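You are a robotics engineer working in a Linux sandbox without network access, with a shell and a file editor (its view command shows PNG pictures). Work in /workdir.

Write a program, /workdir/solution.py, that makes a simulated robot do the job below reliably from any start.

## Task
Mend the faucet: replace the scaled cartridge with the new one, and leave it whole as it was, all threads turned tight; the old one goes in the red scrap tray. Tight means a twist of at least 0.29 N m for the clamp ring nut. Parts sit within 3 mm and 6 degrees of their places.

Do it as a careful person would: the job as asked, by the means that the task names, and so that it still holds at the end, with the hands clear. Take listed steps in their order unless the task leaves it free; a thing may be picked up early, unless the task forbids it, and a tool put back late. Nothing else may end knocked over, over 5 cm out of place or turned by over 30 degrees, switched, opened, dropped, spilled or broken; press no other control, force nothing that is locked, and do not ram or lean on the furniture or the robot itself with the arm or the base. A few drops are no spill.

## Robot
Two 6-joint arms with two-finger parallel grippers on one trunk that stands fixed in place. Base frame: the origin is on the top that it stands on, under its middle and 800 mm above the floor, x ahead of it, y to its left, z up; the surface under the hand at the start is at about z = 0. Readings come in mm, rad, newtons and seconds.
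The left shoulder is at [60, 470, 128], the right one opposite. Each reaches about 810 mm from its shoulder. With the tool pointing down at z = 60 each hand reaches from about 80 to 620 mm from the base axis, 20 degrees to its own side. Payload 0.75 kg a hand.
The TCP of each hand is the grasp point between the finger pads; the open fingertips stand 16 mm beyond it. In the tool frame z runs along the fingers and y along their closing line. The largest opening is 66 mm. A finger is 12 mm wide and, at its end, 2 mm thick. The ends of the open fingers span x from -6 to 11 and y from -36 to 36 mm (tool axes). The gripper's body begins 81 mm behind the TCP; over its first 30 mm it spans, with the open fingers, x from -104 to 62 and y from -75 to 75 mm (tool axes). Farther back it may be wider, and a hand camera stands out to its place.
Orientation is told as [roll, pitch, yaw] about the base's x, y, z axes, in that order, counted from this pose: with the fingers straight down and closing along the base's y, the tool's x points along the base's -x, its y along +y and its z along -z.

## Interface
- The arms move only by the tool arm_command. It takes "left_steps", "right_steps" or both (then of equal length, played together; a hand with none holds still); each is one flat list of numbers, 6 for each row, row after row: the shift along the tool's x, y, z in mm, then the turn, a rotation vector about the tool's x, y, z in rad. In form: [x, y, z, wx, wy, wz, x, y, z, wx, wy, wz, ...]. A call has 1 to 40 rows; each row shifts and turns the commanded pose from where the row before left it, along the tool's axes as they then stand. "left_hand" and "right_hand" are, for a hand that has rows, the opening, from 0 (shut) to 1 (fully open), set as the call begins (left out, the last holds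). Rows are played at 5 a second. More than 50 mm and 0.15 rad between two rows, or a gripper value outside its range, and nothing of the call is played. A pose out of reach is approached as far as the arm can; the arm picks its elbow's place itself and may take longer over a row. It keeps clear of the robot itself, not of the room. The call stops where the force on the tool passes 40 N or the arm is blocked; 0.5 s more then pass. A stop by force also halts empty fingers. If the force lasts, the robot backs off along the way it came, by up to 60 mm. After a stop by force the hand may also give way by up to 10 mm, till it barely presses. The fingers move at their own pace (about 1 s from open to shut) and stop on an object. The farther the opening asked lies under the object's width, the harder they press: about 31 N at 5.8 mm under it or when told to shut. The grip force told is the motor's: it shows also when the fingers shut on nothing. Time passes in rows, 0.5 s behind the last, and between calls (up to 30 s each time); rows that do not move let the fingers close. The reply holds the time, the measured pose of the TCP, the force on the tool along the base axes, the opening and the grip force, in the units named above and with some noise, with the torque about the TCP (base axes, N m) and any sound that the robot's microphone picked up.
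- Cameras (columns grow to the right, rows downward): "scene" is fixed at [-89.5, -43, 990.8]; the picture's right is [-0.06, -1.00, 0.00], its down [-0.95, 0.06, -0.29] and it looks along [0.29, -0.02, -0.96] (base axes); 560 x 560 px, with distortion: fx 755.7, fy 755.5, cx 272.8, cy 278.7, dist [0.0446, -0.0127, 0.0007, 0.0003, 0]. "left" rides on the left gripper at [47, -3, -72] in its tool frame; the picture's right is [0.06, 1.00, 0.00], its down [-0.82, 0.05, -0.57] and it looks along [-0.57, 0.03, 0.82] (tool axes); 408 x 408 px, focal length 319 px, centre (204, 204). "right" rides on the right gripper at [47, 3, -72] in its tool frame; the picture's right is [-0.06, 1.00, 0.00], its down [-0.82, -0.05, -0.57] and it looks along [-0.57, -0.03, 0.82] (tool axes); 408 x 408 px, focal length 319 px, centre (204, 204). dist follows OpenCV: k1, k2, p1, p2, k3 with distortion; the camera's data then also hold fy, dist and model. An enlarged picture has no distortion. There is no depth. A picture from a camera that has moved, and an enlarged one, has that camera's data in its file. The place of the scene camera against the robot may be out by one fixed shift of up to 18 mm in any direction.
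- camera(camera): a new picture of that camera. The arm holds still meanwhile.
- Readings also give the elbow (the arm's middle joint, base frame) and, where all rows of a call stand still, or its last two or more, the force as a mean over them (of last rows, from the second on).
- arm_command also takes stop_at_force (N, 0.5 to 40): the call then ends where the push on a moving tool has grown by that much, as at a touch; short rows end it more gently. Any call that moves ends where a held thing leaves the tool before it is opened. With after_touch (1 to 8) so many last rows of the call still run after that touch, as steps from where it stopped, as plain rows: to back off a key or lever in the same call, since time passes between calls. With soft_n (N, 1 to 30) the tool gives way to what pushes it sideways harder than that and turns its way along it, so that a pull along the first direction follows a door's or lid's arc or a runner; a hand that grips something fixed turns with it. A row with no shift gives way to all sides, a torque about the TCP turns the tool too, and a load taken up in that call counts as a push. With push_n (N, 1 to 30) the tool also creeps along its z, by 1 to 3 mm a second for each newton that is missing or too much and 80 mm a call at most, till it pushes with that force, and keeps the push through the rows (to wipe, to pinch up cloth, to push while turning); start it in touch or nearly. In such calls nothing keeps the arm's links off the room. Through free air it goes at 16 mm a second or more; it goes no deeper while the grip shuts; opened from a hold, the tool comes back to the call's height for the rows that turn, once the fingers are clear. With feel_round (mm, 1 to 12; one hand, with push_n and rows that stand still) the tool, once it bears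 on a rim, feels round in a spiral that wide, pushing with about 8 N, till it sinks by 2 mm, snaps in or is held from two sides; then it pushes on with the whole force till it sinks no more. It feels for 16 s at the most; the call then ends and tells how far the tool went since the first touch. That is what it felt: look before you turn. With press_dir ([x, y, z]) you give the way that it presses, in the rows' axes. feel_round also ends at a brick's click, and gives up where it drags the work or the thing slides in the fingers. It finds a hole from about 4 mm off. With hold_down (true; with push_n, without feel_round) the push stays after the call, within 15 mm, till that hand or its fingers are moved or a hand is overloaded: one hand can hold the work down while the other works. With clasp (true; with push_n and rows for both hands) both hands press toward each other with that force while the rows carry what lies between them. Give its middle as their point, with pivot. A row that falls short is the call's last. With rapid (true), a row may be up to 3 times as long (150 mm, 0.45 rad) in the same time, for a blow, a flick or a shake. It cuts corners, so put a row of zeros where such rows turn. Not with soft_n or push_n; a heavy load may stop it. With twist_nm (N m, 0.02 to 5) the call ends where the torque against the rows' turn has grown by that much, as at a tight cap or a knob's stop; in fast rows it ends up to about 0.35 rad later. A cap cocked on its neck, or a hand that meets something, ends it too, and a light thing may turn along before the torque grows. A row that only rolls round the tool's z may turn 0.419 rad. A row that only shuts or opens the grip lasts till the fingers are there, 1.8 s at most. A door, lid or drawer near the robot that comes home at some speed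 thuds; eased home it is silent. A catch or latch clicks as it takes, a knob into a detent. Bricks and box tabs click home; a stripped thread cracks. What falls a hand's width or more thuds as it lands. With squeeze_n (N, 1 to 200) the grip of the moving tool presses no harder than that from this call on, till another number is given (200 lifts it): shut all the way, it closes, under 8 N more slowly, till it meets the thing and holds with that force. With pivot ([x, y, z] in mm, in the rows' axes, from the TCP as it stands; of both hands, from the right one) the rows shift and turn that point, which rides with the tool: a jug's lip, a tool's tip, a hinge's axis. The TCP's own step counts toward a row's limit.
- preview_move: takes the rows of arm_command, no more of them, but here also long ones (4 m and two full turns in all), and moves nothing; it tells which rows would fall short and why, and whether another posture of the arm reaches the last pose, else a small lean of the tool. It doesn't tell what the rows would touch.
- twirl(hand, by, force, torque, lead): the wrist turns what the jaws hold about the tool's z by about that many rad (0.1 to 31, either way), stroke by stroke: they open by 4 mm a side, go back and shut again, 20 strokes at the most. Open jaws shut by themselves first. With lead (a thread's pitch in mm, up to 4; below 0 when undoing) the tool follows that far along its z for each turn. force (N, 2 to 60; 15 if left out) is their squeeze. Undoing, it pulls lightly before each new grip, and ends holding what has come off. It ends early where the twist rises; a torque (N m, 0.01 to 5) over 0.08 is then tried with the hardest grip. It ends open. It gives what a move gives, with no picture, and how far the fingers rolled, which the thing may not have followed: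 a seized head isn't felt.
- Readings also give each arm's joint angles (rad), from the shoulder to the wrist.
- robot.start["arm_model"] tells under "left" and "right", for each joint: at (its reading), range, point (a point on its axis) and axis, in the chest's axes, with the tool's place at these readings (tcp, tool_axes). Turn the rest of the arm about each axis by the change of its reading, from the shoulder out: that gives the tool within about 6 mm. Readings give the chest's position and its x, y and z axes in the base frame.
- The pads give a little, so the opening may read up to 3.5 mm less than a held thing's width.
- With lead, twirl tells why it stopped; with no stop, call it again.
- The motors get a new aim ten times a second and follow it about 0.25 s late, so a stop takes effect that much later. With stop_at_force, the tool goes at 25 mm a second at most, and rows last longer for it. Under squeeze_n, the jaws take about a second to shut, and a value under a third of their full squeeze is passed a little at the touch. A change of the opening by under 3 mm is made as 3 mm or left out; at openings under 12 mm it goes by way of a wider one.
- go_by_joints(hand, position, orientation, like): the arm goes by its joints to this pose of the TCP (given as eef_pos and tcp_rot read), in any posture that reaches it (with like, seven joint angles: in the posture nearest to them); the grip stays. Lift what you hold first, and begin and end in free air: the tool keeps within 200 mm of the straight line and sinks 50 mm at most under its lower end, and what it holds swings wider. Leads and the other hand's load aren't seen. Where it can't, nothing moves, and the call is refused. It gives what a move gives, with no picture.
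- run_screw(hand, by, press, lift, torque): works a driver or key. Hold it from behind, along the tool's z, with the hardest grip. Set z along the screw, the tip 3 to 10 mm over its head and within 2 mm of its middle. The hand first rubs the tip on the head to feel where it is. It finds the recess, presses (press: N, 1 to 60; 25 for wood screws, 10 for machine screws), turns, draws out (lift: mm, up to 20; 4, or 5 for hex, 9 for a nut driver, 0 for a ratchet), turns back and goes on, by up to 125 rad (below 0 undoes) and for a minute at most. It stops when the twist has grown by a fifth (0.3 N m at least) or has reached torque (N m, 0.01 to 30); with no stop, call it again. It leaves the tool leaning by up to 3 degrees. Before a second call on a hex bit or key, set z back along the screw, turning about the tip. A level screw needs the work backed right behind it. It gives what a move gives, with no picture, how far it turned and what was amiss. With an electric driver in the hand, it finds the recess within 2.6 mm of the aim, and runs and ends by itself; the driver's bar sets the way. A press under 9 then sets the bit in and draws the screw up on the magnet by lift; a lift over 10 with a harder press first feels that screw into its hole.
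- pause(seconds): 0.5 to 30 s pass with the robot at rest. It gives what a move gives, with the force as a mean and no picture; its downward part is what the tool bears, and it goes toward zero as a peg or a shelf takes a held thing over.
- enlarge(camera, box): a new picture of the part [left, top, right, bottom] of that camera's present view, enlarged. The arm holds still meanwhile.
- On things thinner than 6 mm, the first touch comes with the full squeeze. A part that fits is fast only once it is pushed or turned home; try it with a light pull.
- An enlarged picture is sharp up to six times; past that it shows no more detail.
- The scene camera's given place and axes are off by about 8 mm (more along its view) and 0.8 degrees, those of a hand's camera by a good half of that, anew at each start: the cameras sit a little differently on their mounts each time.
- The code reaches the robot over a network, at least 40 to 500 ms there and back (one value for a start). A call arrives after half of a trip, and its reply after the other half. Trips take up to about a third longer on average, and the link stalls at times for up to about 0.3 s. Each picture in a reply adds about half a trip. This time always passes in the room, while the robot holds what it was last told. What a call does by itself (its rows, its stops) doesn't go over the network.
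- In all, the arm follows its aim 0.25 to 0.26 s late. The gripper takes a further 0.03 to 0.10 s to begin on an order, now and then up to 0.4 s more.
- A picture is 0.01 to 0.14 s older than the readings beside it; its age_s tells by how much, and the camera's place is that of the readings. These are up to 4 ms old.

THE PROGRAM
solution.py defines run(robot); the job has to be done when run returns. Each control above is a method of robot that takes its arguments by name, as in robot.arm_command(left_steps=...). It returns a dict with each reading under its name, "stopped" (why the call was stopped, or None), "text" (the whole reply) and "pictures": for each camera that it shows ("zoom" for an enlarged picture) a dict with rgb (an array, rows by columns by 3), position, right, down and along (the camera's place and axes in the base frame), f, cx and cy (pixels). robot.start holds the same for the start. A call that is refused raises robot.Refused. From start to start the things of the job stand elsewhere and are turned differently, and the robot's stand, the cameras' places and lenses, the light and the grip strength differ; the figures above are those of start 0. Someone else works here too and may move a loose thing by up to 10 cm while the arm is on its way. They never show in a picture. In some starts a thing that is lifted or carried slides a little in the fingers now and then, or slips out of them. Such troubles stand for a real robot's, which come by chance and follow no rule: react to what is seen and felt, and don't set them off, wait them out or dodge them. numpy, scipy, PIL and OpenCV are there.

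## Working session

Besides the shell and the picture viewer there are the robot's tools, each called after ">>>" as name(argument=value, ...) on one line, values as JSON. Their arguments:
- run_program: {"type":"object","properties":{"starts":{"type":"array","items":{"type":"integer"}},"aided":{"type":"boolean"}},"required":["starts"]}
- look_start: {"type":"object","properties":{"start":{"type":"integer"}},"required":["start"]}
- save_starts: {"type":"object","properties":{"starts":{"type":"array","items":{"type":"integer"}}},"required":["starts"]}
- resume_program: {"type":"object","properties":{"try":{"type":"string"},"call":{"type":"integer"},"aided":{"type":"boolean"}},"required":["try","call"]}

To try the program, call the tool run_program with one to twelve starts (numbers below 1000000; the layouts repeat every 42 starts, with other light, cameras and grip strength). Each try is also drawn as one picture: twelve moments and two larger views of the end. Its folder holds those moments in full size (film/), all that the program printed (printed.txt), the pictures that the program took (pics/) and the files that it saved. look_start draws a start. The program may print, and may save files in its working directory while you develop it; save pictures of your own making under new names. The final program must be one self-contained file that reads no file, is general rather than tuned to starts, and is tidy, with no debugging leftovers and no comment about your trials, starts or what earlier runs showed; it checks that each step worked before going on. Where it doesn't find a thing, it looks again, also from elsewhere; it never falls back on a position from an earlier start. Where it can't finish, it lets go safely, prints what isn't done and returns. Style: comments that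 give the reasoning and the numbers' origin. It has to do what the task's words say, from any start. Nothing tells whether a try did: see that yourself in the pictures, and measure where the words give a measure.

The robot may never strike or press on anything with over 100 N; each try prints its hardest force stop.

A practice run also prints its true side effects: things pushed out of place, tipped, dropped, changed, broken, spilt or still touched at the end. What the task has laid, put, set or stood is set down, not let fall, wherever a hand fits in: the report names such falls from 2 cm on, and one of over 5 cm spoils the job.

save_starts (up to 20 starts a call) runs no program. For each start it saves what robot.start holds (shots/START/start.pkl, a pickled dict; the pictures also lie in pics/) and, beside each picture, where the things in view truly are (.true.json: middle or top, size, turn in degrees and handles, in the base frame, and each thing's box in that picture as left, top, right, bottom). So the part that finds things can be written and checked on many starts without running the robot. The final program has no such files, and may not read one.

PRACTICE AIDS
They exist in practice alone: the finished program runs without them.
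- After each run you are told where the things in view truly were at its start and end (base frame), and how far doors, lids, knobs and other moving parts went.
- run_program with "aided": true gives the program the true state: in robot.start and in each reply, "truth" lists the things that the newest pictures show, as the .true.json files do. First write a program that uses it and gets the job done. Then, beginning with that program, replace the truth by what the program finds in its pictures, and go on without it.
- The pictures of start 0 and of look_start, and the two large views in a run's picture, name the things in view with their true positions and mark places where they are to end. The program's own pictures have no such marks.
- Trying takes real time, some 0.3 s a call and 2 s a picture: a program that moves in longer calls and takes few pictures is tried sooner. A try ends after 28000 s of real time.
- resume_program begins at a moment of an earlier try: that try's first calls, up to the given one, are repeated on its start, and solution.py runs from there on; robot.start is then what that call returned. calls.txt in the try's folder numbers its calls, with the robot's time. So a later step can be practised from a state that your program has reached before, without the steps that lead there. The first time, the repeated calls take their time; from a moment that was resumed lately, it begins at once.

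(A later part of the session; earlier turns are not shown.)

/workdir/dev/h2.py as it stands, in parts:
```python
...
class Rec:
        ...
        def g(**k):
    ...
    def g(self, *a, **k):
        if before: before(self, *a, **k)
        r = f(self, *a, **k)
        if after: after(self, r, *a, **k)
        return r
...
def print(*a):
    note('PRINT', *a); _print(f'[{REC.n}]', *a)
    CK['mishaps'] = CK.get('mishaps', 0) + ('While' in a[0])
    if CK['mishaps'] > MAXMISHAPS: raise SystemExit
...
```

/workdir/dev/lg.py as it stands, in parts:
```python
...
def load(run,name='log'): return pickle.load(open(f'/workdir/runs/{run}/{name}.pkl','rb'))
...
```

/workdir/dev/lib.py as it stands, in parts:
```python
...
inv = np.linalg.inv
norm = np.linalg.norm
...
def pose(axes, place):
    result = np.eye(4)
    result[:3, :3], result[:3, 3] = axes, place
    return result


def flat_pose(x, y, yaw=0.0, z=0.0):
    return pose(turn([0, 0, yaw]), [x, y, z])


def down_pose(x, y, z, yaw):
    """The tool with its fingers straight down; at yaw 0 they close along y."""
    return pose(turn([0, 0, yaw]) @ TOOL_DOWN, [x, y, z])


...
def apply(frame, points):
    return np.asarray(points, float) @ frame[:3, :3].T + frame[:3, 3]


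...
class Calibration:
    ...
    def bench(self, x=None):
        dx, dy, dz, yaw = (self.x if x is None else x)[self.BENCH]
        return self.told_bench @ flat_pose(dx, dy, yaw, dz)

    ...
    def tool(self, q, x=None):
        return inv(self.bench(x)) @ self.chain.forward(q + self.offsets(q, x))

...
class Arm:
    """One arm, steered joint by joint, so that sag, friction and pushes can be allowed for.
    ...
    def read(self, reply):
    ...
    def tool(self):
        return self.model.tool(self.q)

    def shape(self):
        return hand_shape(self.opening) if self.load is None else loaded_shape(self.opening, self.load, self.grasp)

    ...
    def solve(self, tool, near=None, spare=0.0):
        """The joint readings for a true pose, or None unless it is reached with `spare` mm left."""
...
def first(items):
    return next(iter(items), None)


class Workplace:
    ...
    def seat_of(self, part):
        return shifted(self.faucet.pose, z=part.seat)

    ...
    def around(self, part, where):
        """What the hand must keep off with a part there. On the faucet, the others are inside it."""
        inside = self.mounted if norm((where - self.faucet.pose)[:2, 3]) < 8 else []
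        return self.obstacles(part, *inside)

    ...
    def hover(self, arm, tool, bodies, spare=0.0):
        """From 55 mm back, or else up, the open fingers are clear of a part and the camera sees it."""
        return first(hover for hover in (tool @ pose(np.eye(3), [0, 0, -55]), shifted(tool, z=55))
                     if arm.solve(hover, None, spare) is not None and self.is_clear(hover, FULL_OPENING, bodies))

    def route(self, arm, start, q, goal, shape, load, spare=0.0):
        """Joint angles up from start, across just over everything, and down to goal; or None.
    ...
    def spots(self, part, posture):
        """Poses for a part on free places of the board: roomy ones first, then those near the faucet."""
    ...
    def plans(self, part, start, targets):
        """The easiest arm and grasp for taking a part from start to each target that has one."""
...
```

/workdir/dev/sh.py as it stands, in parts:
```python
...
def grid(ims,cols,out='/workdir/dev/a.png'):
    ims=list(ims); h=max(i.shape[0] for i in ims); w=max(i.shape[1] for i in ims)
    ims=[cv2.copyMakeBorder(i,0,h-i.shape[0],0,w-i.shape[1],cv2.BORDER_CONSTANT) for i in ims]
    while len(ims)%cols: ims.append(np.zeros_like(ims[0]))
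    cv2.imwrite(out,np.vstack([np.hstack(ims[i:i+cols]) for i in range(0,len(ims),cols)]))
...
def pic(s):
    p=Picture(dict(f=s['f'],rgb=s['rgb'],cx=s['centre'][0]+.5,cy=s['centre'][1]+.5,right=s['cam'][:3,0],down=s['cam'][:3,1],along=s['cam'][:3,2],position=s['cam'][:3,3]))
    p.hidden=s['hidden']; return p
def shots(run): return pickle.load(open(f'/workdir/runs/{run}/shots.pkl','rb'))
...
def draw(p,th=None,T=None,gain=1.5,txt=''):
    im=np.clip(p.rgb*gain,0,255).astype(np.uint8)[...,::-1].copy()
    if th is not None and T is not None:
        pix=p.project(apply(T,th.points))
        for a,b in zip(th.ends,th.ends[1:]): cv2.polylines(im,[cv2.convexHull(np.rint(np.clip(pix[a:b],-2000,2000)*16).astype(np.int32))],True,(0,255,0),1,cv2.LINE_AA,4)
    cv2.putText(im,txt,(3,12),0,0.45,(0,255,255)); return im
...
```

```bash
cd /workdir/runs; for r in 029_start21 029_start30; do echo $r; grep -v -e '  follow' -e ' turn ' -e ' settle ' -e let_go -e 'faucet True' -e heard $r/trace.txt | cut -c1-170 | grep -v -e 'calib' ; done
```

```text
029_start21
   0     0 == set_up
  37   125 == ready_spare
  40   137 spot scrap tray True q0.87 [ 101.5 -231.1    9. ] b-0 t0 | true c[ 100. -230.   23.] b0 t0 (mine c[ 101.5 -231.1   23. ])
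  40   137 spot new cartridge True q0.22 [ 86.  -14.6   9. ] b142 t0 | true c[ 86. -17.  46.] b-12 t0 (mine c[ 86.  -14.6  46. ])
  40   137 == lay_aside_handle
  49   158 take handle True l [ -0.5  -2.2 140.2] y-90 l0.4 w34.8 F[-1.3  1.8 -0.6] M0.03 grip 32.7 to [ -6.3 204.6  14.1] b0 t17
  52   163 slide True goal 150.2 l [ -0.6  -2.2 149.9] y-90 l0.4 w34.8 F[-0.2 -1.5 -4.6] M0.06
  60   178 slide False goal 23.8 l [ -6.5 199.1  25.4] y-90 l17.2 w34.8 F[-3.1  4.6 16.5] M-0.17
  65   185 confirm handle True q0.75 [ -6.2 204.8  14.1] b-0 t17  | true c[ -5. 170.  17.] b0 t16 (mine c[ -6.4 168.8  17.5])
  65   185 == lay_aside_dome
  72   201 take dome cover True l [  0.7  -3.2 104.4] y-60 l0.4 w54.2 F[-1.   2.7 -0.1] M0.0 grip 33.3 to [127.6  82.6   9. ] b-0 t0
  77   208 slide True goal 114.4 l [  1.2  -3.3 117.1] y-60 l0.6 w54.2 F[-0.2  0.7 -5.2] M0.0
  85   223 slide False goal 22.4 l [129.6  79.8  27.5] y-60 l0.6 w54.2 F[ 1.7 -1.7 14.6] M-0.06
  90   230 confirm dome cover True q0.78 [128.8  83.9   9. ] b0 t0  | true c[129.  83.  27.] b0 t0 (mine c[128.8  83.9  27. ])
  90   230 == lay_aside_clamp
  96   243 take clamp ring nut True l [  1.   -3.8 106.3] y-60 l0.1 w48.5 F[0.5 0.2 0.2] M-0.01 grip 32.9 to [ 84.3 179.3   9. ] b0 t0
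 128   332 slide False goal 119.3 l [  0.1   2.4 112.9] y70 l0.3 w48.0 F[ -0.1   0.4 -21.3] M0.02
 145   371 slide True goal 121.5 l [  0.8   1.8 124.5] y70 l0.6 w48.5 F[ 1.7 -3.8 -3.3] M0.01
 151   384 slide False goal 21.9 l [ 83.3 182.   27.9] y70 l0.5 w48.5 F[-3.9  3.  17.7] M-0.02
 156   391 confirm clamp ring nut True q0.92 [ 82.5 180.3   9. ] b-79 t0  | true c[ 83. 181.  20.] b37 t0 (mine c[ 82.5 180.3  20. ])
 156   391 == scrap
 164   418 take scaled cartridge True r [ -0.    2.7 134.2] y90 l12.4 w8.0 F[2.  9.4 1.3] M0.0 grip 33.5 to [ 101.5 -231.1   13. ] b-0 t0
 172   429 slide True goal 144.2 r [ -0.    3.1 146.7] y90 l12.4 w8.0 F[ 0.9  1.6 -2.9] M0.0
 175   437 confirm scrap tray True q0.89 [ 100.3 -230.5    9. ] b0 t0  | true c[ 100. -230.   23.] b0 t0 (mine c[ 100.3 -230.5   23. ])
 180   445 slide False goal 79.2 r [ 101.8 -227.8   86.5] y90 l12.9 w8.0 F[-0.5 -0.1 15.4] M-0.02
 185   453 confirm scaled cartridge True q0.86 [ 102.5 -228.4   13. ] b-1 t0  | true c[ 102. -231.   50.] b-1 t0 (mine c[ 102.5 -228.4   50. ])
 185   453 == put_on_new
 189   469 confirm new cartridge True q0.73 [ 85.1 -14.6   9. ] b142 t0  | true c[ 86. -16.  46.] b-12 t0 (mine c[ 85.1 -14.6  46. ])
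 195   485 lug q0.63 [ 85.6 -14.6   9. ] b-11 t0 | true c[ 86. -16.  46.] b-12 t0 (mine c[ 85.6 -14.6  46. ])
 197   491 confirm new cartridge True q0.78 [ 85.5 -13.9   9. ] b-11 t0  | true c[ 86. -16.  46.] b-12 t0 (mine c[ 85.5 -13.9  46. ])
 204   503 take new cartridge True l [ 84.9 -17.6  83. ] y-101 l0.2 w8.0 F[-2.   3.6  0.6] M-0.11 grip 33.0 to [-0.3  0.7 61. ] b0 t0
 206   505 grasp new cartridge q0.83 step [-0.2 -0.8 -1.6  0.4 -0.1 -0. ]  | true c[ 86. -17.  65.] b-11 t0 (mine c[ 85.4 -13.7  64.6])
 208   509 grasp new cartridge q0.74 step [-0.  -1.9 -1.7 -0.5 -0.   0. ] USED | true c[ -2.  -1. 131.] b0 t1 (mine c[ -1.8   0.5 130.6])
 223   531 slide False goal 129.7 l [ -1.   -2.5 135.9] y-90 l0.1 w8.0 F[-0.5  0.5 16.2] M0.05
 227   539 == put_on_clamp
 229   544 confirm clamp ring nut True q0.92 [ 82.7 180.    9. ] b-79 t0  | true c[ 83. 181.  20.] b37 t0 (mine c[ 82.7 180.   20. ])
 233   553 take clamp ring nut True l [ 85.3 178.3  27.9] y-49 l0.3 w48.2 F[ 1.4 -0.9  0.2] M-0.02 grip 32.7 to [-0.3  0.7 87. ] b-79 t0
 235   554 grasp clamp ring nut q0.90 step [ 0.7 -0.8 -1.6 -1.2 -1.  -0. ]  | true c[ 84. 182.  42.] b37 t0 (mine c[ 82.9 181.7  42.1])
 237   560 grasp clamp ring nut q0.92 step [ 0.3 -0.4 -1.2 -0.4 -0.3 -0. ]  | true c[  0.   2. 151.] b36 t0 (mine c[ -0.2   1.4 151.9])
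 252   581 slide False goal 98.9 l [  0.7  -2.5 111. ] y-49 l0.3 w48.2 F[-0.2 -2.8 17.1] M-0.03
 256   588 == tighten
 263   600 take clamp ring nut True l [  0.2  -2.6 111. ] y-60 l0.2 w48.5 F[ 1.9 -4.8  0.1] M-0.01 grip 32.4 to [-0.5  0.3 91.5] b0 t0
 416   883 PRINT The nut is tight: 0.44 N m after 3.1 turns.
 416   883 == put_on_dome
 418   890 confirm dome cover True q0.86 [129.1  84.3   9. ] b0 t0  | true c[130.  84.  27.] b0 t0 (mine c[129.1  84.3  27. ])
 422   899 take dome cover True l [130.7  82.1  29.5] y-60 l0.2 w54.2 F[-0.2  1.1 -0.3] M-0.02 grip 32.8 to [-0.7  0.2 84. ] b0 t0
 424   900 grasp dome cover q0.84 step [-0.1  0.1  1.2 -0.9 -0.5 -0. ]  | true c[130.  85.  49.] b0 t0 (mine c[128.8  85.1  48.7])
 426   905 grasp dome cover q0.80 step [ 0.9 -1.5  0.6 -3.7 -2.1 -0. ] USED | true c[ -1.   1. 157.] b0 t0 (mine c[ -0.9   0.6 159.5])
 448   936 slide False goal 96.7 l [  1.   -2.3 106.3] y-60 l3.2 w54.2 F[ 2.4 -5.4 17.5] M-0.02
 452   942 slide True goal 96.7 l [  0.7  -2.4 105.2] y-60 l3.2 w54.2 F[-0.2  1.7 17.8] M0.0
 456   948 == put_on_handle
 458   954 confirm handle True q0.73 [ -5.7 205.9  14.1] b-0 t17  | true c[ -5. 171.  17.] b0 t16 (mine c[ -6.  170.   17.5])
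 462   962 take handle True l [ -5.7 197.   30.5] y-91 l16.7 w34.8 F[-1.   0.9  0.1] M0.06 grip 32.7 to [ -0.3   1.7 122. ] b-0 t0
 464   963 grasp handle q0.88 step [ 0.3 -0.4 -0.1  1.2  0.1 -0.5]  | true c[ -5. 169.  40.] b-1 t16 (mine c[ -5.9 169.1  39.8])
 466   969 grasp handle q0.86 step [-0.  -0.9  0.6 -0.1  0.   0. ]  | true c[  0. -33. 154.] b-1 t1 (mine c[  0.1 -31.8 153.6])
 474   981 slide False goal 133.3 l [ -0.2  -1.4 141.7] y-90 l0.3 w34.8 F[ 0.4 -3.2 18.2] M0.01
 479   988 slide True goal 133.3 l [ -0.8  -1.4 140.6] y-90 l0.4 w34.8 F[-0.6  0.9 24.4] M0.04
 483   996 == withdraw
 485  1004 PRINT The faucet is mended.
 485  1004 cpu 23
029_start30
   0     0 == set_up
  37   115 == ready_spare
  40   124 spot scrap tray False q0.00 None 
  41   124 spot scrap tray False q0.00 None 
  43   133 spot scrap tray True q0.77 [ 100.2 -235.3    9. ] b0 t0 | true c[ 100. -230.   23.] b0 t0 (mine c[ 100.2 -235.3   23. ])
  43   133 spot new cartridge True q0.73 [10.4 95.9  9. ] b55 t0 | true c[13. 95. 46.] b77 t0 (mine c[10.4 95.9 46. ])
  43   133 == lay_aside_handle
  55   161 take handle True r [ -0.2   2.4 141.8] y90 l0.4 w34.6 F[-0.7  1.5  1.3] M-0.13 grip 32.1 to [110. -30.   9.] b0 t0
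  59   165 slide True goal 151.8 r [  1.    4.1 155.9] y90 l0.2 w34.6 F[-0.7 -1.4 -4.2] M-0.09
  67   177 slide False goal 21.8 r [111.  -28.5  28. ] y90 l0.3 w34.6 F[-2.5 -2.7 11.7] M0.01
  72   183 confirm handle True q0.66 [111.1 -32.3   9. ] b1 t0  | true c[111. -62.  22.] b0 t0 (mine c[111.6 -65.8  22.5])
  72   183 == lay_aside_dome
  79   195 take dome cover True r [  1.2   2.  105.4] y60 l0.3 w54.2 F[0.1 0.6 0.1] M-0.08 grip 33.0 to [ -32.4 -197.4    9. ] b0 t0
  81   197 slide True goal 115.4 r [  0.8   2.1 115. ] y60 l0.1 w54.2 F[-0.8  0.2 -4.5] M-0.04
  87   208 slide False goal 23.4 r [ -32.3 -196.1   32.1] y60 l0.3 w54.2 F[-3.4 -4.  26.3] M-0.06
  92   214 confirm dome cover True q0.82 [ -34.3 -198.8    9. ] b-0 t0  | true c[ -32. -199.   27.] b0 t0 (mine c[ -34.3 -198.8   27. ])
  92   214 == lay_aside_clamp
 103   232 take clamp ring nut True r [  3.1  -0.4 106.2] y-0 l0.2 w47.9 F[3.  8.  1.4] M-0.04 grip 33.2 to [   4.3 -260.7    9. ] b0 t0
 141   315 slide False goal 118.9 r [ -3.9  -2.5 111.1] y-155 l0.5 w48.6 F[ -1.3  -3.2 -21.2] M0.02
 155   346 slide True goal 121.5 r [ -3.9  -2.  120.5] y-155 l0.2 w47.9 F[ 0.8  0.7 -5.4] M-0.02
 162   360 slide False goal 22.9 r [   1.5 -260.5   30.6] y174 l0.4 w47.9 F[-3.9 -3.2 27.6] M-0.13
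 167   366 confirm clamp ring nut True q0.73 [   4.1 -261.2    9. ] b-109 t0  | true c[   7. -260.   20.] b15 t0 (mine c[   4.1 -261.2   20. ])
 167   366 == scrap
 174   380 take scaled cartridge True r [  0.2   2.5 132.5] y90 l0.3 w8.0 F[-1.8 -2.7  0.3] M-0.07 grip 33.5 to [ 100.2 -235.3   13. ] b-0 t0
 179   386 slide True goal 142.5 r [  0.3   2.8 143.9] y90 l0.4 w8.0 F[ 0.9  4.1 -2.2] M-0.01
 182   393 confirm scrap tray True q0.78 [  98.4 -233.5    9. ] b2 t0  | true c[ 100. -230.   23.] b0 t0 (mine c[  98.4 -233.5   23. ])
 187   399 slide False goal 77.5 r [ 100.9 -232.3   85.4] y90 l0.4 w8.0 F[-0.8  0.5 16.6] M-0.06
 192   406 confirm scaled cartridge True q0.85 [  99.9 -235.1   13. ] b0 t0  | true c[ 103. -234.   50.] b0 t0 (mine c[  99.9 -235.1   50. ])
 192   406 == put_on_new
 194   413 confirm new cartridge True q0.71 [11.8 94.4  9. ] b55 t0  | true c[13. 95. 46.] b77 t0 (mine c[11.8 94.4 46. ])
 200   430 lug q0.63 [12. 94.  9.] b77 t0 | true c[13. 95. 46.] b77 t0 (mine c[12. 94. 46.])
 202   436 confirm new cartridge True q0.77 [12.2 94.2  9. ] b77 t0  | true c[13. 95. 46.] b77 t0 (mine c[12.2 94.2 46. ])
 208   445 take new cartridge True r [12.8 96.  82.7] y77 l12.1 w8.0 F[-0.3  1.  -0.6] M-0.1 grip 33.6 to [ 0.2 -0.5 61. ] b0 t0
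 210   447 grasp new cartridge q0.78 step [ 0.   0.2 -1.2  0.6 -0.1 -0. ]  | true c[12. 94. 65.] b77 t1 (mine c[11.6 92.9 64.4])
 212   451 grasp new cartridge q0.76 step [ 0.6 -0.  -1.2  0.  -1.1  0. ]  | true c[ -1.  -2. 133.] b0 t0 (mine c[ -0.3  -0.3 133.6])
 221   461 slide False goal 127.7 r [  1.7   0.1 135.8] y-0 l12.3 w8.0 F[-0.8 -3.2 15.1] M0.08
 225   468 == put_on_clamp
 227   474 confirm clamp ring nut True q0.93 [   5.1 -261.4    9. ] b-109 t0  | true c[   7. -260.   20.] b15 t0 (mine c[   5.1 -261.4   20. ])
 232   481 take clamp ring nut True r [   8.1 -261.9   27.8] y-18 l0.2 w48.6 F[-0.2  1.7  0.2] M-0.09 grip 33.1 to [-0.1 -0.7 87. ] b-109 t0
 234   483 grasp clamp ring nut q0.93 step [ 0.4 -0.1  1.9 -0.7 -2.2 -0. ]  | true c[   7. -259.   43.] b15 t0 (mine c[   5.  -260.9   42.5])
 236   489 grasp clamp ring nut q0.93 step [ 0.3 -0.1  1.1 -0.7 -2.   0. ]  | true c[ -2.  -1. 151.] b14 t1 (mine c[ -1.5  -1.5 149.3])
 250   504 slide False goal 98.8 r [  3.2  -1.9 108. ] y-19 l0.5 w48.6 F[-1.9 -4.5 15.5] M0.02
 254   510 == tighten
 261   522 take clamp ring nut True r [  1.    2.1 111.7] y60 l0.4 w47.9 F[-0.7 -1.1 -0.7] M-0.01 grip 32.7 to [-0.7 -0.  91.5] b0 t0
 418   768 PRINT The nut is tight: 0.51 N m after 3.1 turns.
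 418   768 == put_on_dome
 420   774 confirm dome cover True q0.80 [ -33.9 -198.7    9. ] b-0 t0  | true c[ -31. -199.   27.] b0 t0 (mine c[ -33.9 -198.7   27. ])
 425   781 take dome cover True r [ -31.8 -195.1   29.4] y60 l0.3 w54.2 F[ 1.4  2.2 -0.1] M-0.01 grip 33.4 to [-0.1 -0.7 84. ] b-0 t0
 427   783 grasp dome cover q0.79 step [-1.  -1.7  2.9 -1.9  1.1  0. ] USED | true c[ -32. -199.   50.] b0 t0 (mine c[ -34.9 -199.7   53.3])
 429   788 grasp dome cover q0.87 step [ 1.6  2.7  1.2  5.8 -3.4 -0. ] USED | true c[  0.   2. 159.] b0 t2 (mine c[ -0.3   1.8 160.9])
 450   811 slide False goal 93.2 r [  2.4   3.8 103.1] y60 l3.6 w54.2 F[-2.2 -3.8 13.5] M-0.14
 455   817 slide True goal 93.2 r [  2.4   3.6 102. ] y60 l3.7 w54.2 F[ 1.4  2.2 24.8] M0.0
 459   822 == put_on_handle
 461   826 confirm handle True q0.68 [111.3 -32.6   9. ] b1 t0  | true c[111. -62.  22.] b0 t0 (mine c[111.7 -66.1  22.5])
 466   834 take handle True r [110.6 -30.1  27.9] y91 l0.2 w34.6 F[-3.3 -3.9 -0.8] M0.01 grip 33.3 to [ -0.   -1.1 122. ] b-0 t0
 468   836 grasp handle q0.88 step [ 0.1 -0.7 -1.1 -2.5 -0.  -0.1]  | true c[110. -63.  43.] b-1 t1 (mine c[109.8 -65.9  42.3])
 470   840 grasp handle q0.67 step [ 0.2  0.6 -2.8 -2.  -0.  -0.3] USED | true c[ -2. -33. 154.] b-1 t0 (mine c[ -1.5 -32.7 152.6])
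 478   849 slide False goal 136.7 r [ -0.7   1.5 142.4] y90 l2.8 w34.6 F[ 1.4  3.2 17. ] M-0.06
 484   855 slide True goal 136.7 r [ -0.4   1.3 141.4] y90 l2.9 w34.6 F[ 4.1  8.4 30.9] M0.07
 488   861 == withdraw
 490   869 PRINT The faucet is mended.
 490   869 cpu 24
```

```bash
cd /workdir/dev; cat src/20_picture.py; python3 sh.py 029_start0 199 201 -c
```

```text
# ---------------------------------------------------------------------------------------------
# Pictures
# ---------------------------------------------------------------------------------------------

def sample(image, pixels):
    """Bilinear samples at an (n, m, 2) array of pixels."""
    pixels = np.asarray(pixels, np.float32)
    return cv2.remap(image, pixels[..., 0], pixels[..., 1], cv2.INTER_LINEAR,
                     borderMode=cv2.BORDER_REPLICATE)


def blur(image, sigma):
    return cv2.GaussianBlur(image, (0, 0), sigma)


def ramp(values, low, high):
    return np.clip((values - low) / (high - low), 0, 1)


# What a surface looks like. ANY is for chrome that mirrors the board, OTHER for unknown ground.
ANY, PLAIN, COBALT, BRASS, RED, BOARD_BLUE, OTHER = range(7)


class Picture:
    """A pinhole picture. Its pose starts as the robot told it and is corrected by its owner."""

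    def __init__(self, data):
        self.f, self.size = data["f"], data["rgb"].shape[0]
        self.centre = np.array([data["cx"], data["cy"]]) - 0.5      # told from the pixel's corner
        rgb = data["rgb"]
        if data.get("dist") is not None:
            cx, cy = self.centre
            lens = np.array([[self.f, 0, cx], [0, data.get("fy", self.f), cy], [0, 0, 1]])
            ideal = np.array([[self.f, 0, cx], [0, self.f, cy], [0, 0, 1]])
            rgb = cv2.undistort(rgb, lens, np.asarray(data["dist"], float), None, ideal)
        self.rgb = rgb.astype(np.float32)
        axes = np.column_stack([data["right"], data["down"], data["along"]])
        self.pose = pose(Rotation.from_matrix(axes).as_matrix(), data["position"])
        # Ratios of the colours stay the same in a shadow, unlike the brightness.
        smooth = blur(self.rgb, 0.9) + 6
        self.blue = np.log(smooth[..., 2] / smooth[..., 0])
        self.deep = np.log(smooth[..., 2] / smooth[..., 1])
        self.warm = np.log(smooth[..., 0] / smooth[..., 1])
        self.light = smooth.mean(2)
        self.board_blue = self._board_level()
        self.hidden = np.zeros(self.blue.shape, np.uint8)           # behind the hand's own fingers

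    def _board_level(self):
        """The board is by far the largest blue thing: about 0.8 to 1.2, by the colour cast."""
        counts, edges = np.histogram(self.blue[self.light > 25], 45, (0.6, 1.5))
        if counts.sum() < 300:
            return 1.0
        return float(edges[np.convolve(counts, np.ones(7), "same").argmax()]) + 0.01

    def colours(self):
        """How well each pixel fits each colour. Against the board's log(blue / green), the new
        cartridge lies 0.2 to 0.45 higher, grey and brown things 0.3 to 0.7 lower, brass over 1."""
        board = (np.abs(self.blue - self.board_blue) < 0.12) & (self.light > 25)
        level = np.clip(np.median(self.deep[board]), 0.42, 0.6) if board.sum() > 2000 else 0.5
        cobalt, pale = ramp(self.deep - level, 0.08, 0.24), ramp(level - self.deep, 0.12, 0.32)
        brass = ramp(level - self.deep, 0.8, 1.05)
        red = ramp(self.warm, 0.45, 0.7) * (1 - brass)
        plain = pale * (1 - brass - red)
        board = 1 - cobalt - pale
        return np.stack([0 * pale, plain, cobalt, brass, red, board, plain + board], -1).astype(np.float32)

    def project(self, points, camera=None):
        camera = self.pose if camera is None else camera
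        local = (np.asarray(points, float) - camera[:3, 3]) @ camera[:3, :3]
        return self.f * local[..., :2] / np.maximum(local[..., 2:], 1.0) + self.centre

    def depth(self, points, camera=None):
        camera = self.pose if camera is None else camera
        return (np.asarray(points, float) - camera[:3, 3]) @ camera[:3, 2]

    def rays(self, pixels):
        local = (np.asarray(pixels, float) - self.centre) / self.f
        return np.concatenate([local, np.ones_like(local[..., :1])], -1) @ self.pose[:3, :3].T

    def at_height(self, pixels, z):
        rays = self.rays(pixels)
        reach = (z - self.pose[2, 3]) / np.minimum(rays[..., 2:], -1e-3)
        return self.pose[:3, 3] + reach * rays

    def inside(self, pixels, margin=3):
        return ((pixels > margin) & (pixels < self.size - 1 - margin)).all(-1)

    def lookup(self, image, pixels):
        index = np.clip(np.rint(pixels), 0, self.size - 1).astype(int)
        return image[index[..., 1], index[..., 0]]

    def paint(self, canvas, points, value, camera=None):
        """Fills the outline of a convex solid on a canvas of any scale."""
        camera = self.pose if camera is None else camera
        local = (points - camera[:3, 3]) @ camera[:3, :3]
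        near = local[:, 2] < 10
        if near.all():
            return
        if near.any():      # cut off what lies behind the lens
            behind, ahead = local[near][:, None], local[~near][None]
            share = (10 - behind[..., 2:]) / (ahead[..., 2:] - behind[..., 2:])
            local = np.vstack([local[~near], (behind + share * (ahead - behind)).reshape(-1, 3)])
        pixels = self.f * local[:, :2] / local[:, 2:] + self.centre
        pixels = (pixels + 0.5) * canvas.shape[0] / self.size - 0.5
        cv2.fillConvexPoly(canvas, cv2.convexHull(np.rint(pixels * 8).astype(np.int32)), value,
                           cv2.LINE_8, 3)

    def outline(self, solids, margin=0, camera=None):
        mask = np.zeros(self.blue.shape, np.uint8)
        for solid in solids:
            self.paint(mask, solid, 1, camera)
        return cv2.dilate(mask, np.ones((2 * margin + 1,) * 2, np.uint8)) if margin else mask

    def normals(self, points, tangents, camera=None):
        """Where the points of an edge fall in the picture, and the edge's normals there."""
        pixels = self.project(points, camera)
        along = unit(self.project(points + 0.1 * tangents, camera) - pixels)
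        return pixels, np.c_[-along[:, 1], along[:, 0]]
```

View /workdir/dev/a.png

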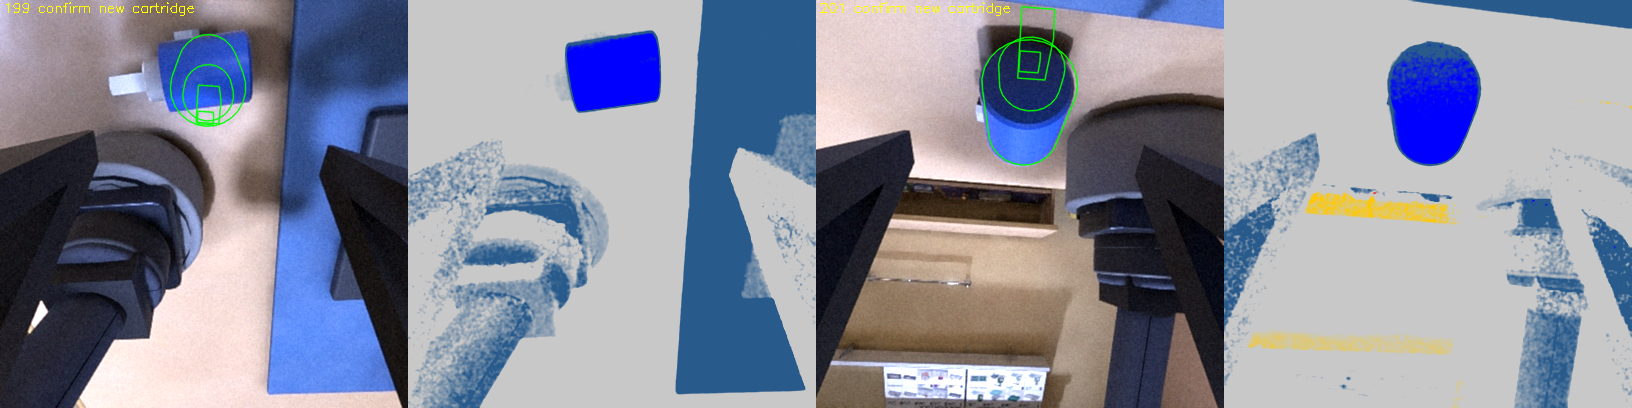

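```bash
cd /workdir/dev; cat > t8.py <<'E'
from sh import *
ims=[]
def chroma(p,lo=-1.5,hi=-0.6):
    v=np.clip((p.blue-p.board_blue-lo)/(hi-lo),0,1)
    return cv2.applyColorMap((v*255).astype(np.uint8),cv2.COLORMAP_JET)
for run,ns in (('029_start0',(40,199,201)),('029_start30',(40,43,167)),('029_start3',(40,154)),('029_start21',(40,))):
    seen=set()
    for s in shots(run):
        if s['n'] in ns and s['n'] not in seen:
            seen.add(s['n']); p=pic(s)
            ims.append(np.vstack([cv2.resize(draw(p,txt=f"{run} {s['n']} bb{p.board_blue:.2f}"),(300,300)),cv2.resize(chroma(p),(300,300))]))
grid(ims,5)
E
python3 t8.py
```

```text
(no output)
```

View /workdir/dev/a.png

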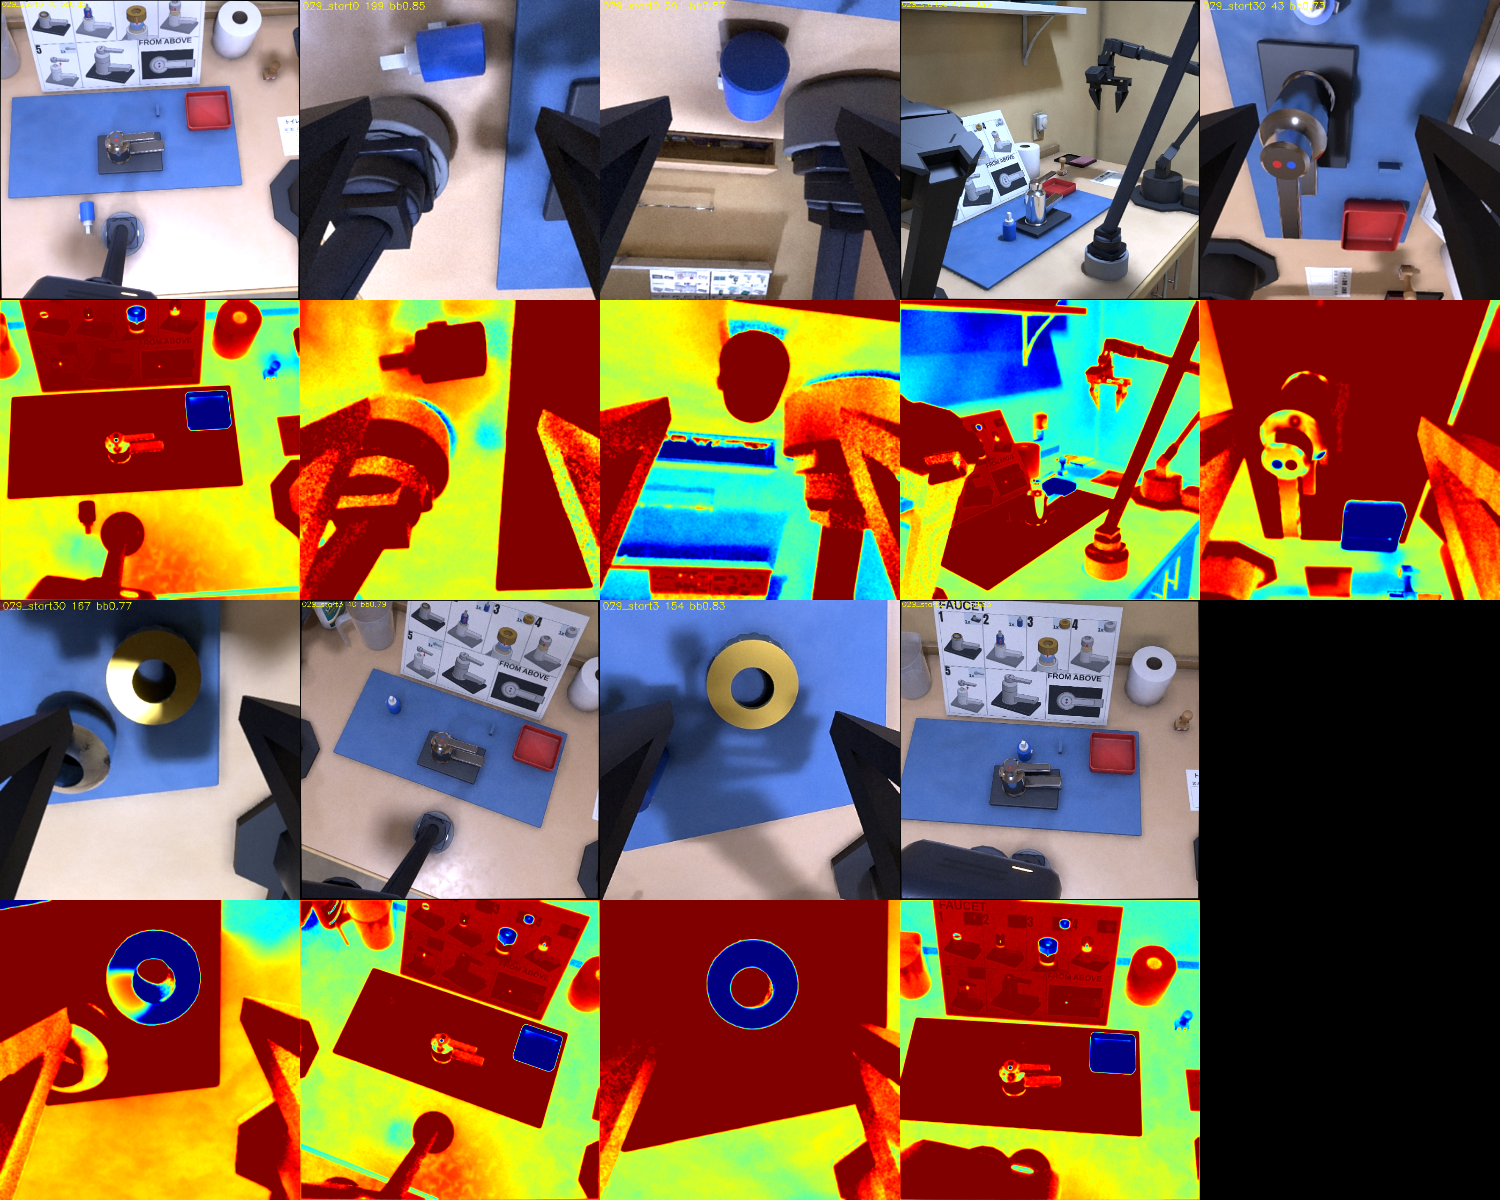

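```bash
cd /workdir/dev; tail -22 ../runs/029_start0/trace.txt | cut -c1-170; cat > t9.py <<'E'
from sh import *
n,J=pickle.load(open('/workdir/runs/029_start0/ck_put_on_new.pkl','rb'))
L=pickle.load(open('/workdir/runs/029_start0/log.pkl','rb'))
a=J.arms[0]
r=[e for e in L if e['n']<=266 and 'clock' in e['r']][-1]['r']; a.read(r); J.new.lost=True
print(a.tool(),a.q)
l=Arm.line
def line(a,st,g,q,stride=15.,spare=0.):
    r=l(a,st,g,q,stride,spare)
    if r is None or abs(r[0]-q).max()>.6: print('  leg',st[:3,3],g[:3,3],q,None if r is None else r[0], norm(apply(a.model.bench() @ g, [0, 0, -200])-a.chain.shoulder))
    return r
Arm.line=line
aside = down_pose(260, 430 * a.sign, 290, -a.sign * math.pi / 2)
print(J.route(a,a.tool(),a.q,inv(a.model.bench())@aside,a.shape(),None) is not None)
E
python3 t9.py
```

```text
 258   654   follow 31 miss [ 1.   1.5 -0.8] l [-140.8   80.   127.2] y-97 l0.2 w65.9 F[0.8 0.2 3.8] M-0.1
 259   654 spot new cartridge True q0.69 [-164.2   80.4   17.4] b93 t90 | true c[-156.   85.   17.] b-177 t90 (mine c[-127.3   82.5   17.4])
 259   654 confirm new cartridge False q0.69 [-164.2   80.4   17.4] b93 t90  | true c[-156.   85.   17.] b-177 t90 (mine c[-127.3   82.5   17.4])
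 260   662   follow 24 miss [ 0.4  0.6 -0.8] l [-95.   84.9  63.5] y-177 l44.6 w65.9 F[ 1.7 -2.5  3.1] M-0.06
 261   662 spot new cartridge False q0.36 [-164.2   80.4   17.4] b93 t90 | true c[-156.   85.   17.] b-177 t90 (mine c[-127.3   82.5   17.4])
 261   662 confirm new cartridge False q0.36 [-164.2   80.4   17.4] b93 t90 LOST | true c[-156.   85.   17.] b-177 t90 (mine c[-127.3   82.5   17.4])
 261   662 take new cartridge False l [-95.   84.9  63.5] y-177 l44.6 w65.9 F[ 1.7 -2.5  3.1] M-0.06 grip 0.0 to [ 97.4 172.4   9. ] b93 t0
 262   670   follow 33 miss [-0.4  0.7  2.9] l [ 56.  431.  294.9] y-90 l0.7 w65.9 F[-2.  -0.1 -5.8] M-0.05
 264   671 spot new cartridge True q0.46 [-141.2   81.8    0. ] b-4 t0 | true c[-156.   85.   17.] b-177 t90 (mine c[-141.2   81.8   37. ])
 265   680   follow 31 miss [ 1.7 -0.4 -2.4] l [-139.7   78.1  125.6] y-94 l0.1 w65.9 F[-0.1 -0.2  3. ] M-0.03
 266   680 spot new cartridge True q0.77 [-119.9   82.2   17.4] b-88 t90 | true c[-156.   85.   17.] b-177 t90 (mine c[-156.9   80.6   17.4])
 266   680 confirm new cartridge False q0.77 [-119.9   82.2   17.4] b-88 t90  | true c[-156.   85.   17.] b-177 t90 (mine c[-156.9   80.6   17.4])
 266   680 PRINT While trying to put in the new cartridge: the left arm has no way to where it should go.
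 266   680 let_go l [-139.7   78.1  125.6] y-94 l0.1 w65.9 F[-0.1 -0.2  3. ] M-0.03
 269   688   follow 6 miss [-0.5  0.1  1.8] l [-140.6   78.6  182.2] y-94 l0.2 w65.9 F[ 0.4 -1.2 -3.8] M-0.04
 270   689 == put_on_new
 270   689 PRINT While trying to put in the new cartridge: the left arm has no way to where it should go.
 270   689 let_go l [-140.6   78.5  182.6] y-94 l0.2 w65.9 F[ 0.1 -1.8 -2.9] M-0.01
 273   695   follow 6 miss [-0.1  0.5  1.1] l [-141.    78.7  239.4] y-94 l0.2 w65.9 F[-0.5 -0.2 -4.5] M0.03
 274   696 == put_on_new
 274   696 PRINT While trying to put in the new cartridge: the left arm has no way to where it should go.
 274   696 cpu 49
[[   0.07    1.      0.   -139.74]
 [   1.     -0.07   -0.     78.08]
 [  -0.      0.     -1.    125.6 ]
 [   0.      0.      0.      1.  ]] [ 1.57  0.15  1.73  0.01  1.26 -0.07]
True
```

```bash
cd /workdir/dev; cat >> t9.py <<'E'
Arm.line=l
S=[s for s in shots('029_start0') if s['n']==266][-1]
p=J.new; p.pose=flat_pose(-119.9,82.2,math.radians(-88))@p.postures[1]; p.lost=False
pl=first(J.plans(p,p.pose,[J.seat_of(p)])); print(pl)
pl=first(pl for pl in J.plans(p,p.pose,J.spots(p,np.eye(4))) if first(J.plans(p,pl.target,[J.seat_of(p)])))
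h=J.hover(pl.arm,p.pose@pl.grasp,J.around(p,p.pose)); print(pl.arm.side,h,pl.arm.solve(h))
Arm.line=line; a=pl.arm
print(J.route(a,a.tool(),a.q,h,a.shape(),None) is not None)
E
python3 t9.py | tail -22
```

```text
[[   0.07    1.      0.   -139.74]
 [   1.     -0.07   -0.     78.08]
 [  -0.      0.     -1.    125.6 ]
 [   0.      0.      0.      1.  ]] [ 1.57  0.15  1.73  0.01  1.26 -0.07]
True
NoneTraceback (most recent call last):
  File "/workdir/dev/t9.py", line 20, in <module>
    h=J.hover(pl.arm,p.pose@pl.grasp,J.around(p,p.pose)); print(pl.arm.side,h,pl.arm.solve(h))
              ^^^^^^
AttributeError: 'NoneType' object has no attribute 'arm'
```

```bash
cd /workdir/dev; sed -i 's/^pl=first(pl for pl in J.plans(p,p.pose,J.spots(p,np.eye(4))).*/pl=first(pl for pl in J.plans(p,p.pose,J.spots(p,p.postures[1])) if first(J.plans(p,pl.target,J.spots(p,np.eye(4)))))/' t9.py; python3 t9.py | tail -22
```

```text
[[   0.07    1.      0.   -139.74]
 [   1.     -0.07   -0.     78.08]
 [  -0.      0.     -1.    125.6 ]
 [   0.      0.      0.      1.  ]] [ 1.57  0.15  1.73  0.01  1.26 -0.07]
True
None
left [[   1.      0.03    0.   -136.54]
 [   0.03   -1.     -0.     81.62]
 [   0.     -0.     -1.     80.4 ]
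 [   0.      0.      0.      1.  ]] [ 1.56  0.2   1.83  0.01  1.12 -1.54]
  leg [-139.5    78.36  349.15] [-139.25   78.63  371.77] [ 1.57  0.22  0.86  0.01  2.06 -0.18] None 589.5235663859554
False
```

```bash
cd /workdir/dev; cat src/30_board.py
```

```text
# ---------------------------------------------------------------------------------------------
# The work board and the faucet's base plate: the gauge that every camera is set by
# ---------------------------------------------------------------------------------------------

# Sizes as measured in pictures from many sides.
BOARD_X, BOARD_Y, BOARD_TOP = (-95.0, 175.0), (-300.0, 280.0), 9.0
PLATE_X, PLATE_Y, PLATE_TOP = (-49.9, 49.9), (-104.9, 54.8), 23.0
BOARD = box(BOARD_X, BOARD_Y, (0, BOARD_TOP))
PLATE = box(PLATE_X, PLATE_Y, (BOARD_TOP, PLATE_TOP))
BODY = [cylinder(32, PLATE_TOP, 27), cylinder(27.5, PLATE_TOP, 84), cylinder(21.5, 84, 94),
        box((-15, 15), (-112, 0), (45, 72))]
WHOLE_FAUCET = BODY + [cylinder(27.5, 84, 112), cylinder(18, 112, 144), box((-11, 11), (-86, 0), (132, 149))]


def slab_edges(xs, ys, zs, rounding, eye, spacing):
    """The outline of a slab with rounded edges as seen from eye: points, tangents, outward normals."""
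    parts = []
    for axis, side in ((0, 0), (0, 1), (1, 0), (1, 1)):
        out, along = np.eye(3)[axis] * (2 * side - 1), np.eye(3)[1 - axis]
        low, high = (ys, xs)[axis]
        level = (xs, ys)[axis][side]
        side_seen = (eye[axis] - level) * out[axis] > -rounding
        z = zs[0] + rounding if side_seen else zs[1] - rounding
        core = np.abs(out) * level - out * rounding + UP * z
        normal = unit(np.cross(along, eye - core))
        normal *= np.sign(normal @ out)
        points = core + normal * rounding + np.arange(low + 6, high - 5, spacing)[:, None] * along
        parts.append(np.hstack([points, np.tile(np.r_[along, normal], (len(points), 1))]))
    return np.vstack(parts)


def board_edges(picture, reach, covers, with_rim=True):
    """Finds the borders of the blue within reach pixels of where the picture's pose puts them.

    Returns the model's points, the pixels found and the normals (toward the blue)."""
    eye = picture.pose[:3, 3]
    rim = slab_edges(BOARD_X, BOARD_Y, (0, BOARD_TOP), 1.5, eye, 4.0)
    rim[:, 6:] *= -1
    model = np.vstack([rim, slab_edges(PLATE_X, PLATE_Y, (BOARD_TOP, PLATE_TOP), 2.0, eye, 3.0)])
    blocked = picture.outline(covers, 5) | picture.hidden
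    pixels = picture.project(model[:, :3])
    keep = (picture.depth(model[:, :3]) > 20) & picture.inside(pixels) & (picture.lookup(blocked, pixels) == 0)
    # The plate hides the rim of the board behind it from a low eye.
    keep[:len(rim)] &= with_rim & (picture.lookup(picture.outline([PLATE], 4), pixels[:len(rim)]) == 0)
    model = model[keep]
    if len(model) < 8:
        return np.zeros((0, 3)), np.zeros((0, 2)), np.zeros((0, 2))
    points = model[:, :3]
    pixels, normals = picture.normals(points, model[:, 3:6])
    normals *= np.sign(((picture.project(points + model[:, 6:]) - pixels) * normals).sum(1))[:, None]

    def across(image, middles, steps):
        return sample(image, middles[:, None] + steps[None, :, None] * normals[:, None])

    steps = np.arange(-reach - 4, reach + 4.01, 0.5)
    blue = across(picture.blue, pixels, steps)
    inner, outer = blue[:, 16:], blue[:, :-16]
    score = np.minimum(inner - outer, 0.6) * (np.abs(inner - picture.board_blue) < 0.25)
    score *= across(picture.warm, pixels, steps)[:, :-16] < 0.55            # not the red tray
    score += 0.3 * np.clip(blue[:, 10:-6] - blue[:, 6:-10], 0, 0.5) - 0.1 * np.abs(steps[8:-8]) / reach
    found = pixels + steps[8:-8][score.argmax(1)][:, None] * normals
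    # To a fraction of a pixel: the share of blue in each sample, with the other colour nulled.
    steps = np.arange(-3.5, 3.51, 0.25)
    for _ in range(2):
        colours = across(picture.rgb, found, steps)
        level = colours[..., 2] - colours[..., 0] * np.exp(across(picture.blue, found, np.array([-3.0])))
        low, high = level[:, :4].mean(1, keepdims=True), level[:, -4:].mean(1, keepdims=True)
        share = np.clip((level - low) / np.maximum(high - low, 1.0), -0.2, 1.2)
        found = found + np.clip(5.25 * (0.5 - share[:, 4:-4].mean(1)), -1.5, 1.5)[:, None] * normals
    good = (score.max(1) > 0.3) & picture.inside(found) & (picture.lookup(blocked, found) == 0)
    return points[good], found[good], normals[good]


def edge_errors(picture, camera, points, pixels, normals):
    """The edges' misses in pixels, and their derivatives by a nudge of the camera."""
    offset = points - camera[:3, 3]
    local = offset @ camera[:3, :3]
    flat = local[:, :2] / local[:, 2:]
    errors = ((picture.f * flat + picture.centre - pixels) * normals).sum(1)
    slope = np.c_[normals, -(normals * flat).sum(1)] * (picture.f / local[:, 2:]) @ camera[:3, :3].T
    return errors, np.c_[-slope, np.cross(slope, offset)]


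def rough_align(picture, covers, spread):
    """Slides a drawing of the board over the blurred picture; works from some 60 pixels off."""
    size = 136
    seen = (picture.blue > picture.board_blue - 0.28).astype(np.float32)
    known = ((picture.hidden == 0) & (picture.warm < 0.55) & (picture.light > 16)).astype(np.float32)
    seen, known = (cv2.resize(a, (size, size), interpolation=cv2.INTER_AREA) for a in (seen, known))
    start, step = picture.pose, np.zeros(6)

    def misses(step):
        canvas = np.zeros((size, size), np.float32)
        for solid, value in [(BOARD, 1), (PLATE, 0)] + [(cover, 0) for cover in covers]:
            picture.paint(canvas, solid, value, nudged(start, step))
        return (canvas - seen) * known

    probes = np.diag([4.0, 4.0, 4.0, 0.015, 0.015, 0.015])
    for sigma in (12, 12, 8, 8, 5, 5, 3, 3, 2, 2):
        errors = blur(misses(step), sigma).ravel()
        slopes = np.array([blur(misses(step + p) - misses(step - p), sigma).ravel() / (2 * p.sum())
                           for p in probes])
        weights = 0.2 / (1 + (errors / 0.3) ** 2)
        step -= np.linalg.solve((slopes * weights) @ slopes.T + np.diag(spread ** -2.0),
                                (slopes * weights) @ errors + step / spread ** 2)
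    picture.pose = nudged(start, step)


def align(picture, covers, spread, reaches=(12, 5, 3), with_rim=True):
    """Corrects a picture's pose by the board's edges. Returns how many of them fit."""
    start, fitting = picture.pose, 0
    for reach in reaches:
        edges = board_edges(picture, reach, covers, with_rim)
        for _ in range(5):
            errors, slopes = edge_errors(picture, picture.pose, *edges)
            weights = 2 / (1 + (errors / (0.15 * reach)) ** 2)
            step = np.linalg.solve((slopes.T * weights) @ slopes + np.diag(spread ** -2.0),
                                   (slopes.T * weights) @ errors + gap(picture.pose, start) / spread ** 2)
            picture.pose = nudged(picture.pose, -step)
            fitting = int((np.abs(errors) < 1).sum())
    return fitting


def find_bench(picture):
    """The bench frame in the base frame and the count of edge points that bear it out, or None.

    The picture (with its pose in the base frame) is laid onto the board's plane, and a drawing of
    the board is tried there in every place and turn. The base plate lies off the board's middle,
    so its edges tell the two ends apart."""
    cell, half, told = 5.0, 150, picture.pose
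    axis = (np.arange(2 * half) - half) * cell
    ground = np.stack(np.meshgrid(axis + 250, axis, [BOARD_TOP], indexing="ij"), -1)[:, :, 0]
    pixels = picture.project(ground)
    blue = sample(picture.blue, pixels) - picture.board_blue
    bare = (blue < -0.6) & (sample(picture.light, pixels) > 75) & (sample(picture.warm, pixels) < 0.4)
    votes = np.where(np.abs(blue) < 0.25, 1.0, np.where(bare, -1.0, -0.15))     # dark: an arm in the way
    votes = (votes * (picture.inside(pixels) & (picture.depth(ground) > 20))).astype(np.float32)
    grid = np.stack(np.meshgrid(*[np.arange(-80, 81) * cell] * 2, [0.0], indexing="ij"), -1)[:, :, 0]
    best, middle = 1200, None                       # at least a quarter of the board must show
    for yaw in np.radians(np.arange(-90, 90, 2.0)):
        x, y = np.abs(np.moveaxis(grid @ turn([0, 0, yaw]), -1, 0)[:2])
        outside = np.maximum(x - np.ptp(BOARD_X) / 2, y - np.ptp(BOARD_Y) / 2)
        drawing = np.where(outside < 0, 1.0, np.where(outside < 25, -0.5, 0.0))
        scores = cv2.matchTemplate(votes, drawing.astype(np.float32), cv2.TM_CCORR)
        i, j = np.unravel_index(scores.argmax(), scores.shape)
        if scores[i, j] > best:
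            best, middle = scores[i, j], flat_pose(*ground[i + 80, j + 80, :2], yaw)
    if middle is None:
        return None
    results = []
    spread = np.array([25, 25, 20, 0.03, 0.03, 0.05])
    for end in (0, math.pi):
        picture.pose = inv(middle @ flat_pose(0, 0, end) @ flat_pose(-np.mean(BOARD_X), -np.mean(BOARD_Y))) @ told
        rough_align(picture, WHOLE_FAUCET, spread)
        results.append((align(picture, WHOLE_FAUCET, spread), picture.pose))
    fitting, picture.pose = max(results, key=lambda result: result[0])
    bench = told @ inv(picture.pose)
    return flat_pose(bench[0, 3], bench[1, 3], heading(bench)), fitting
```

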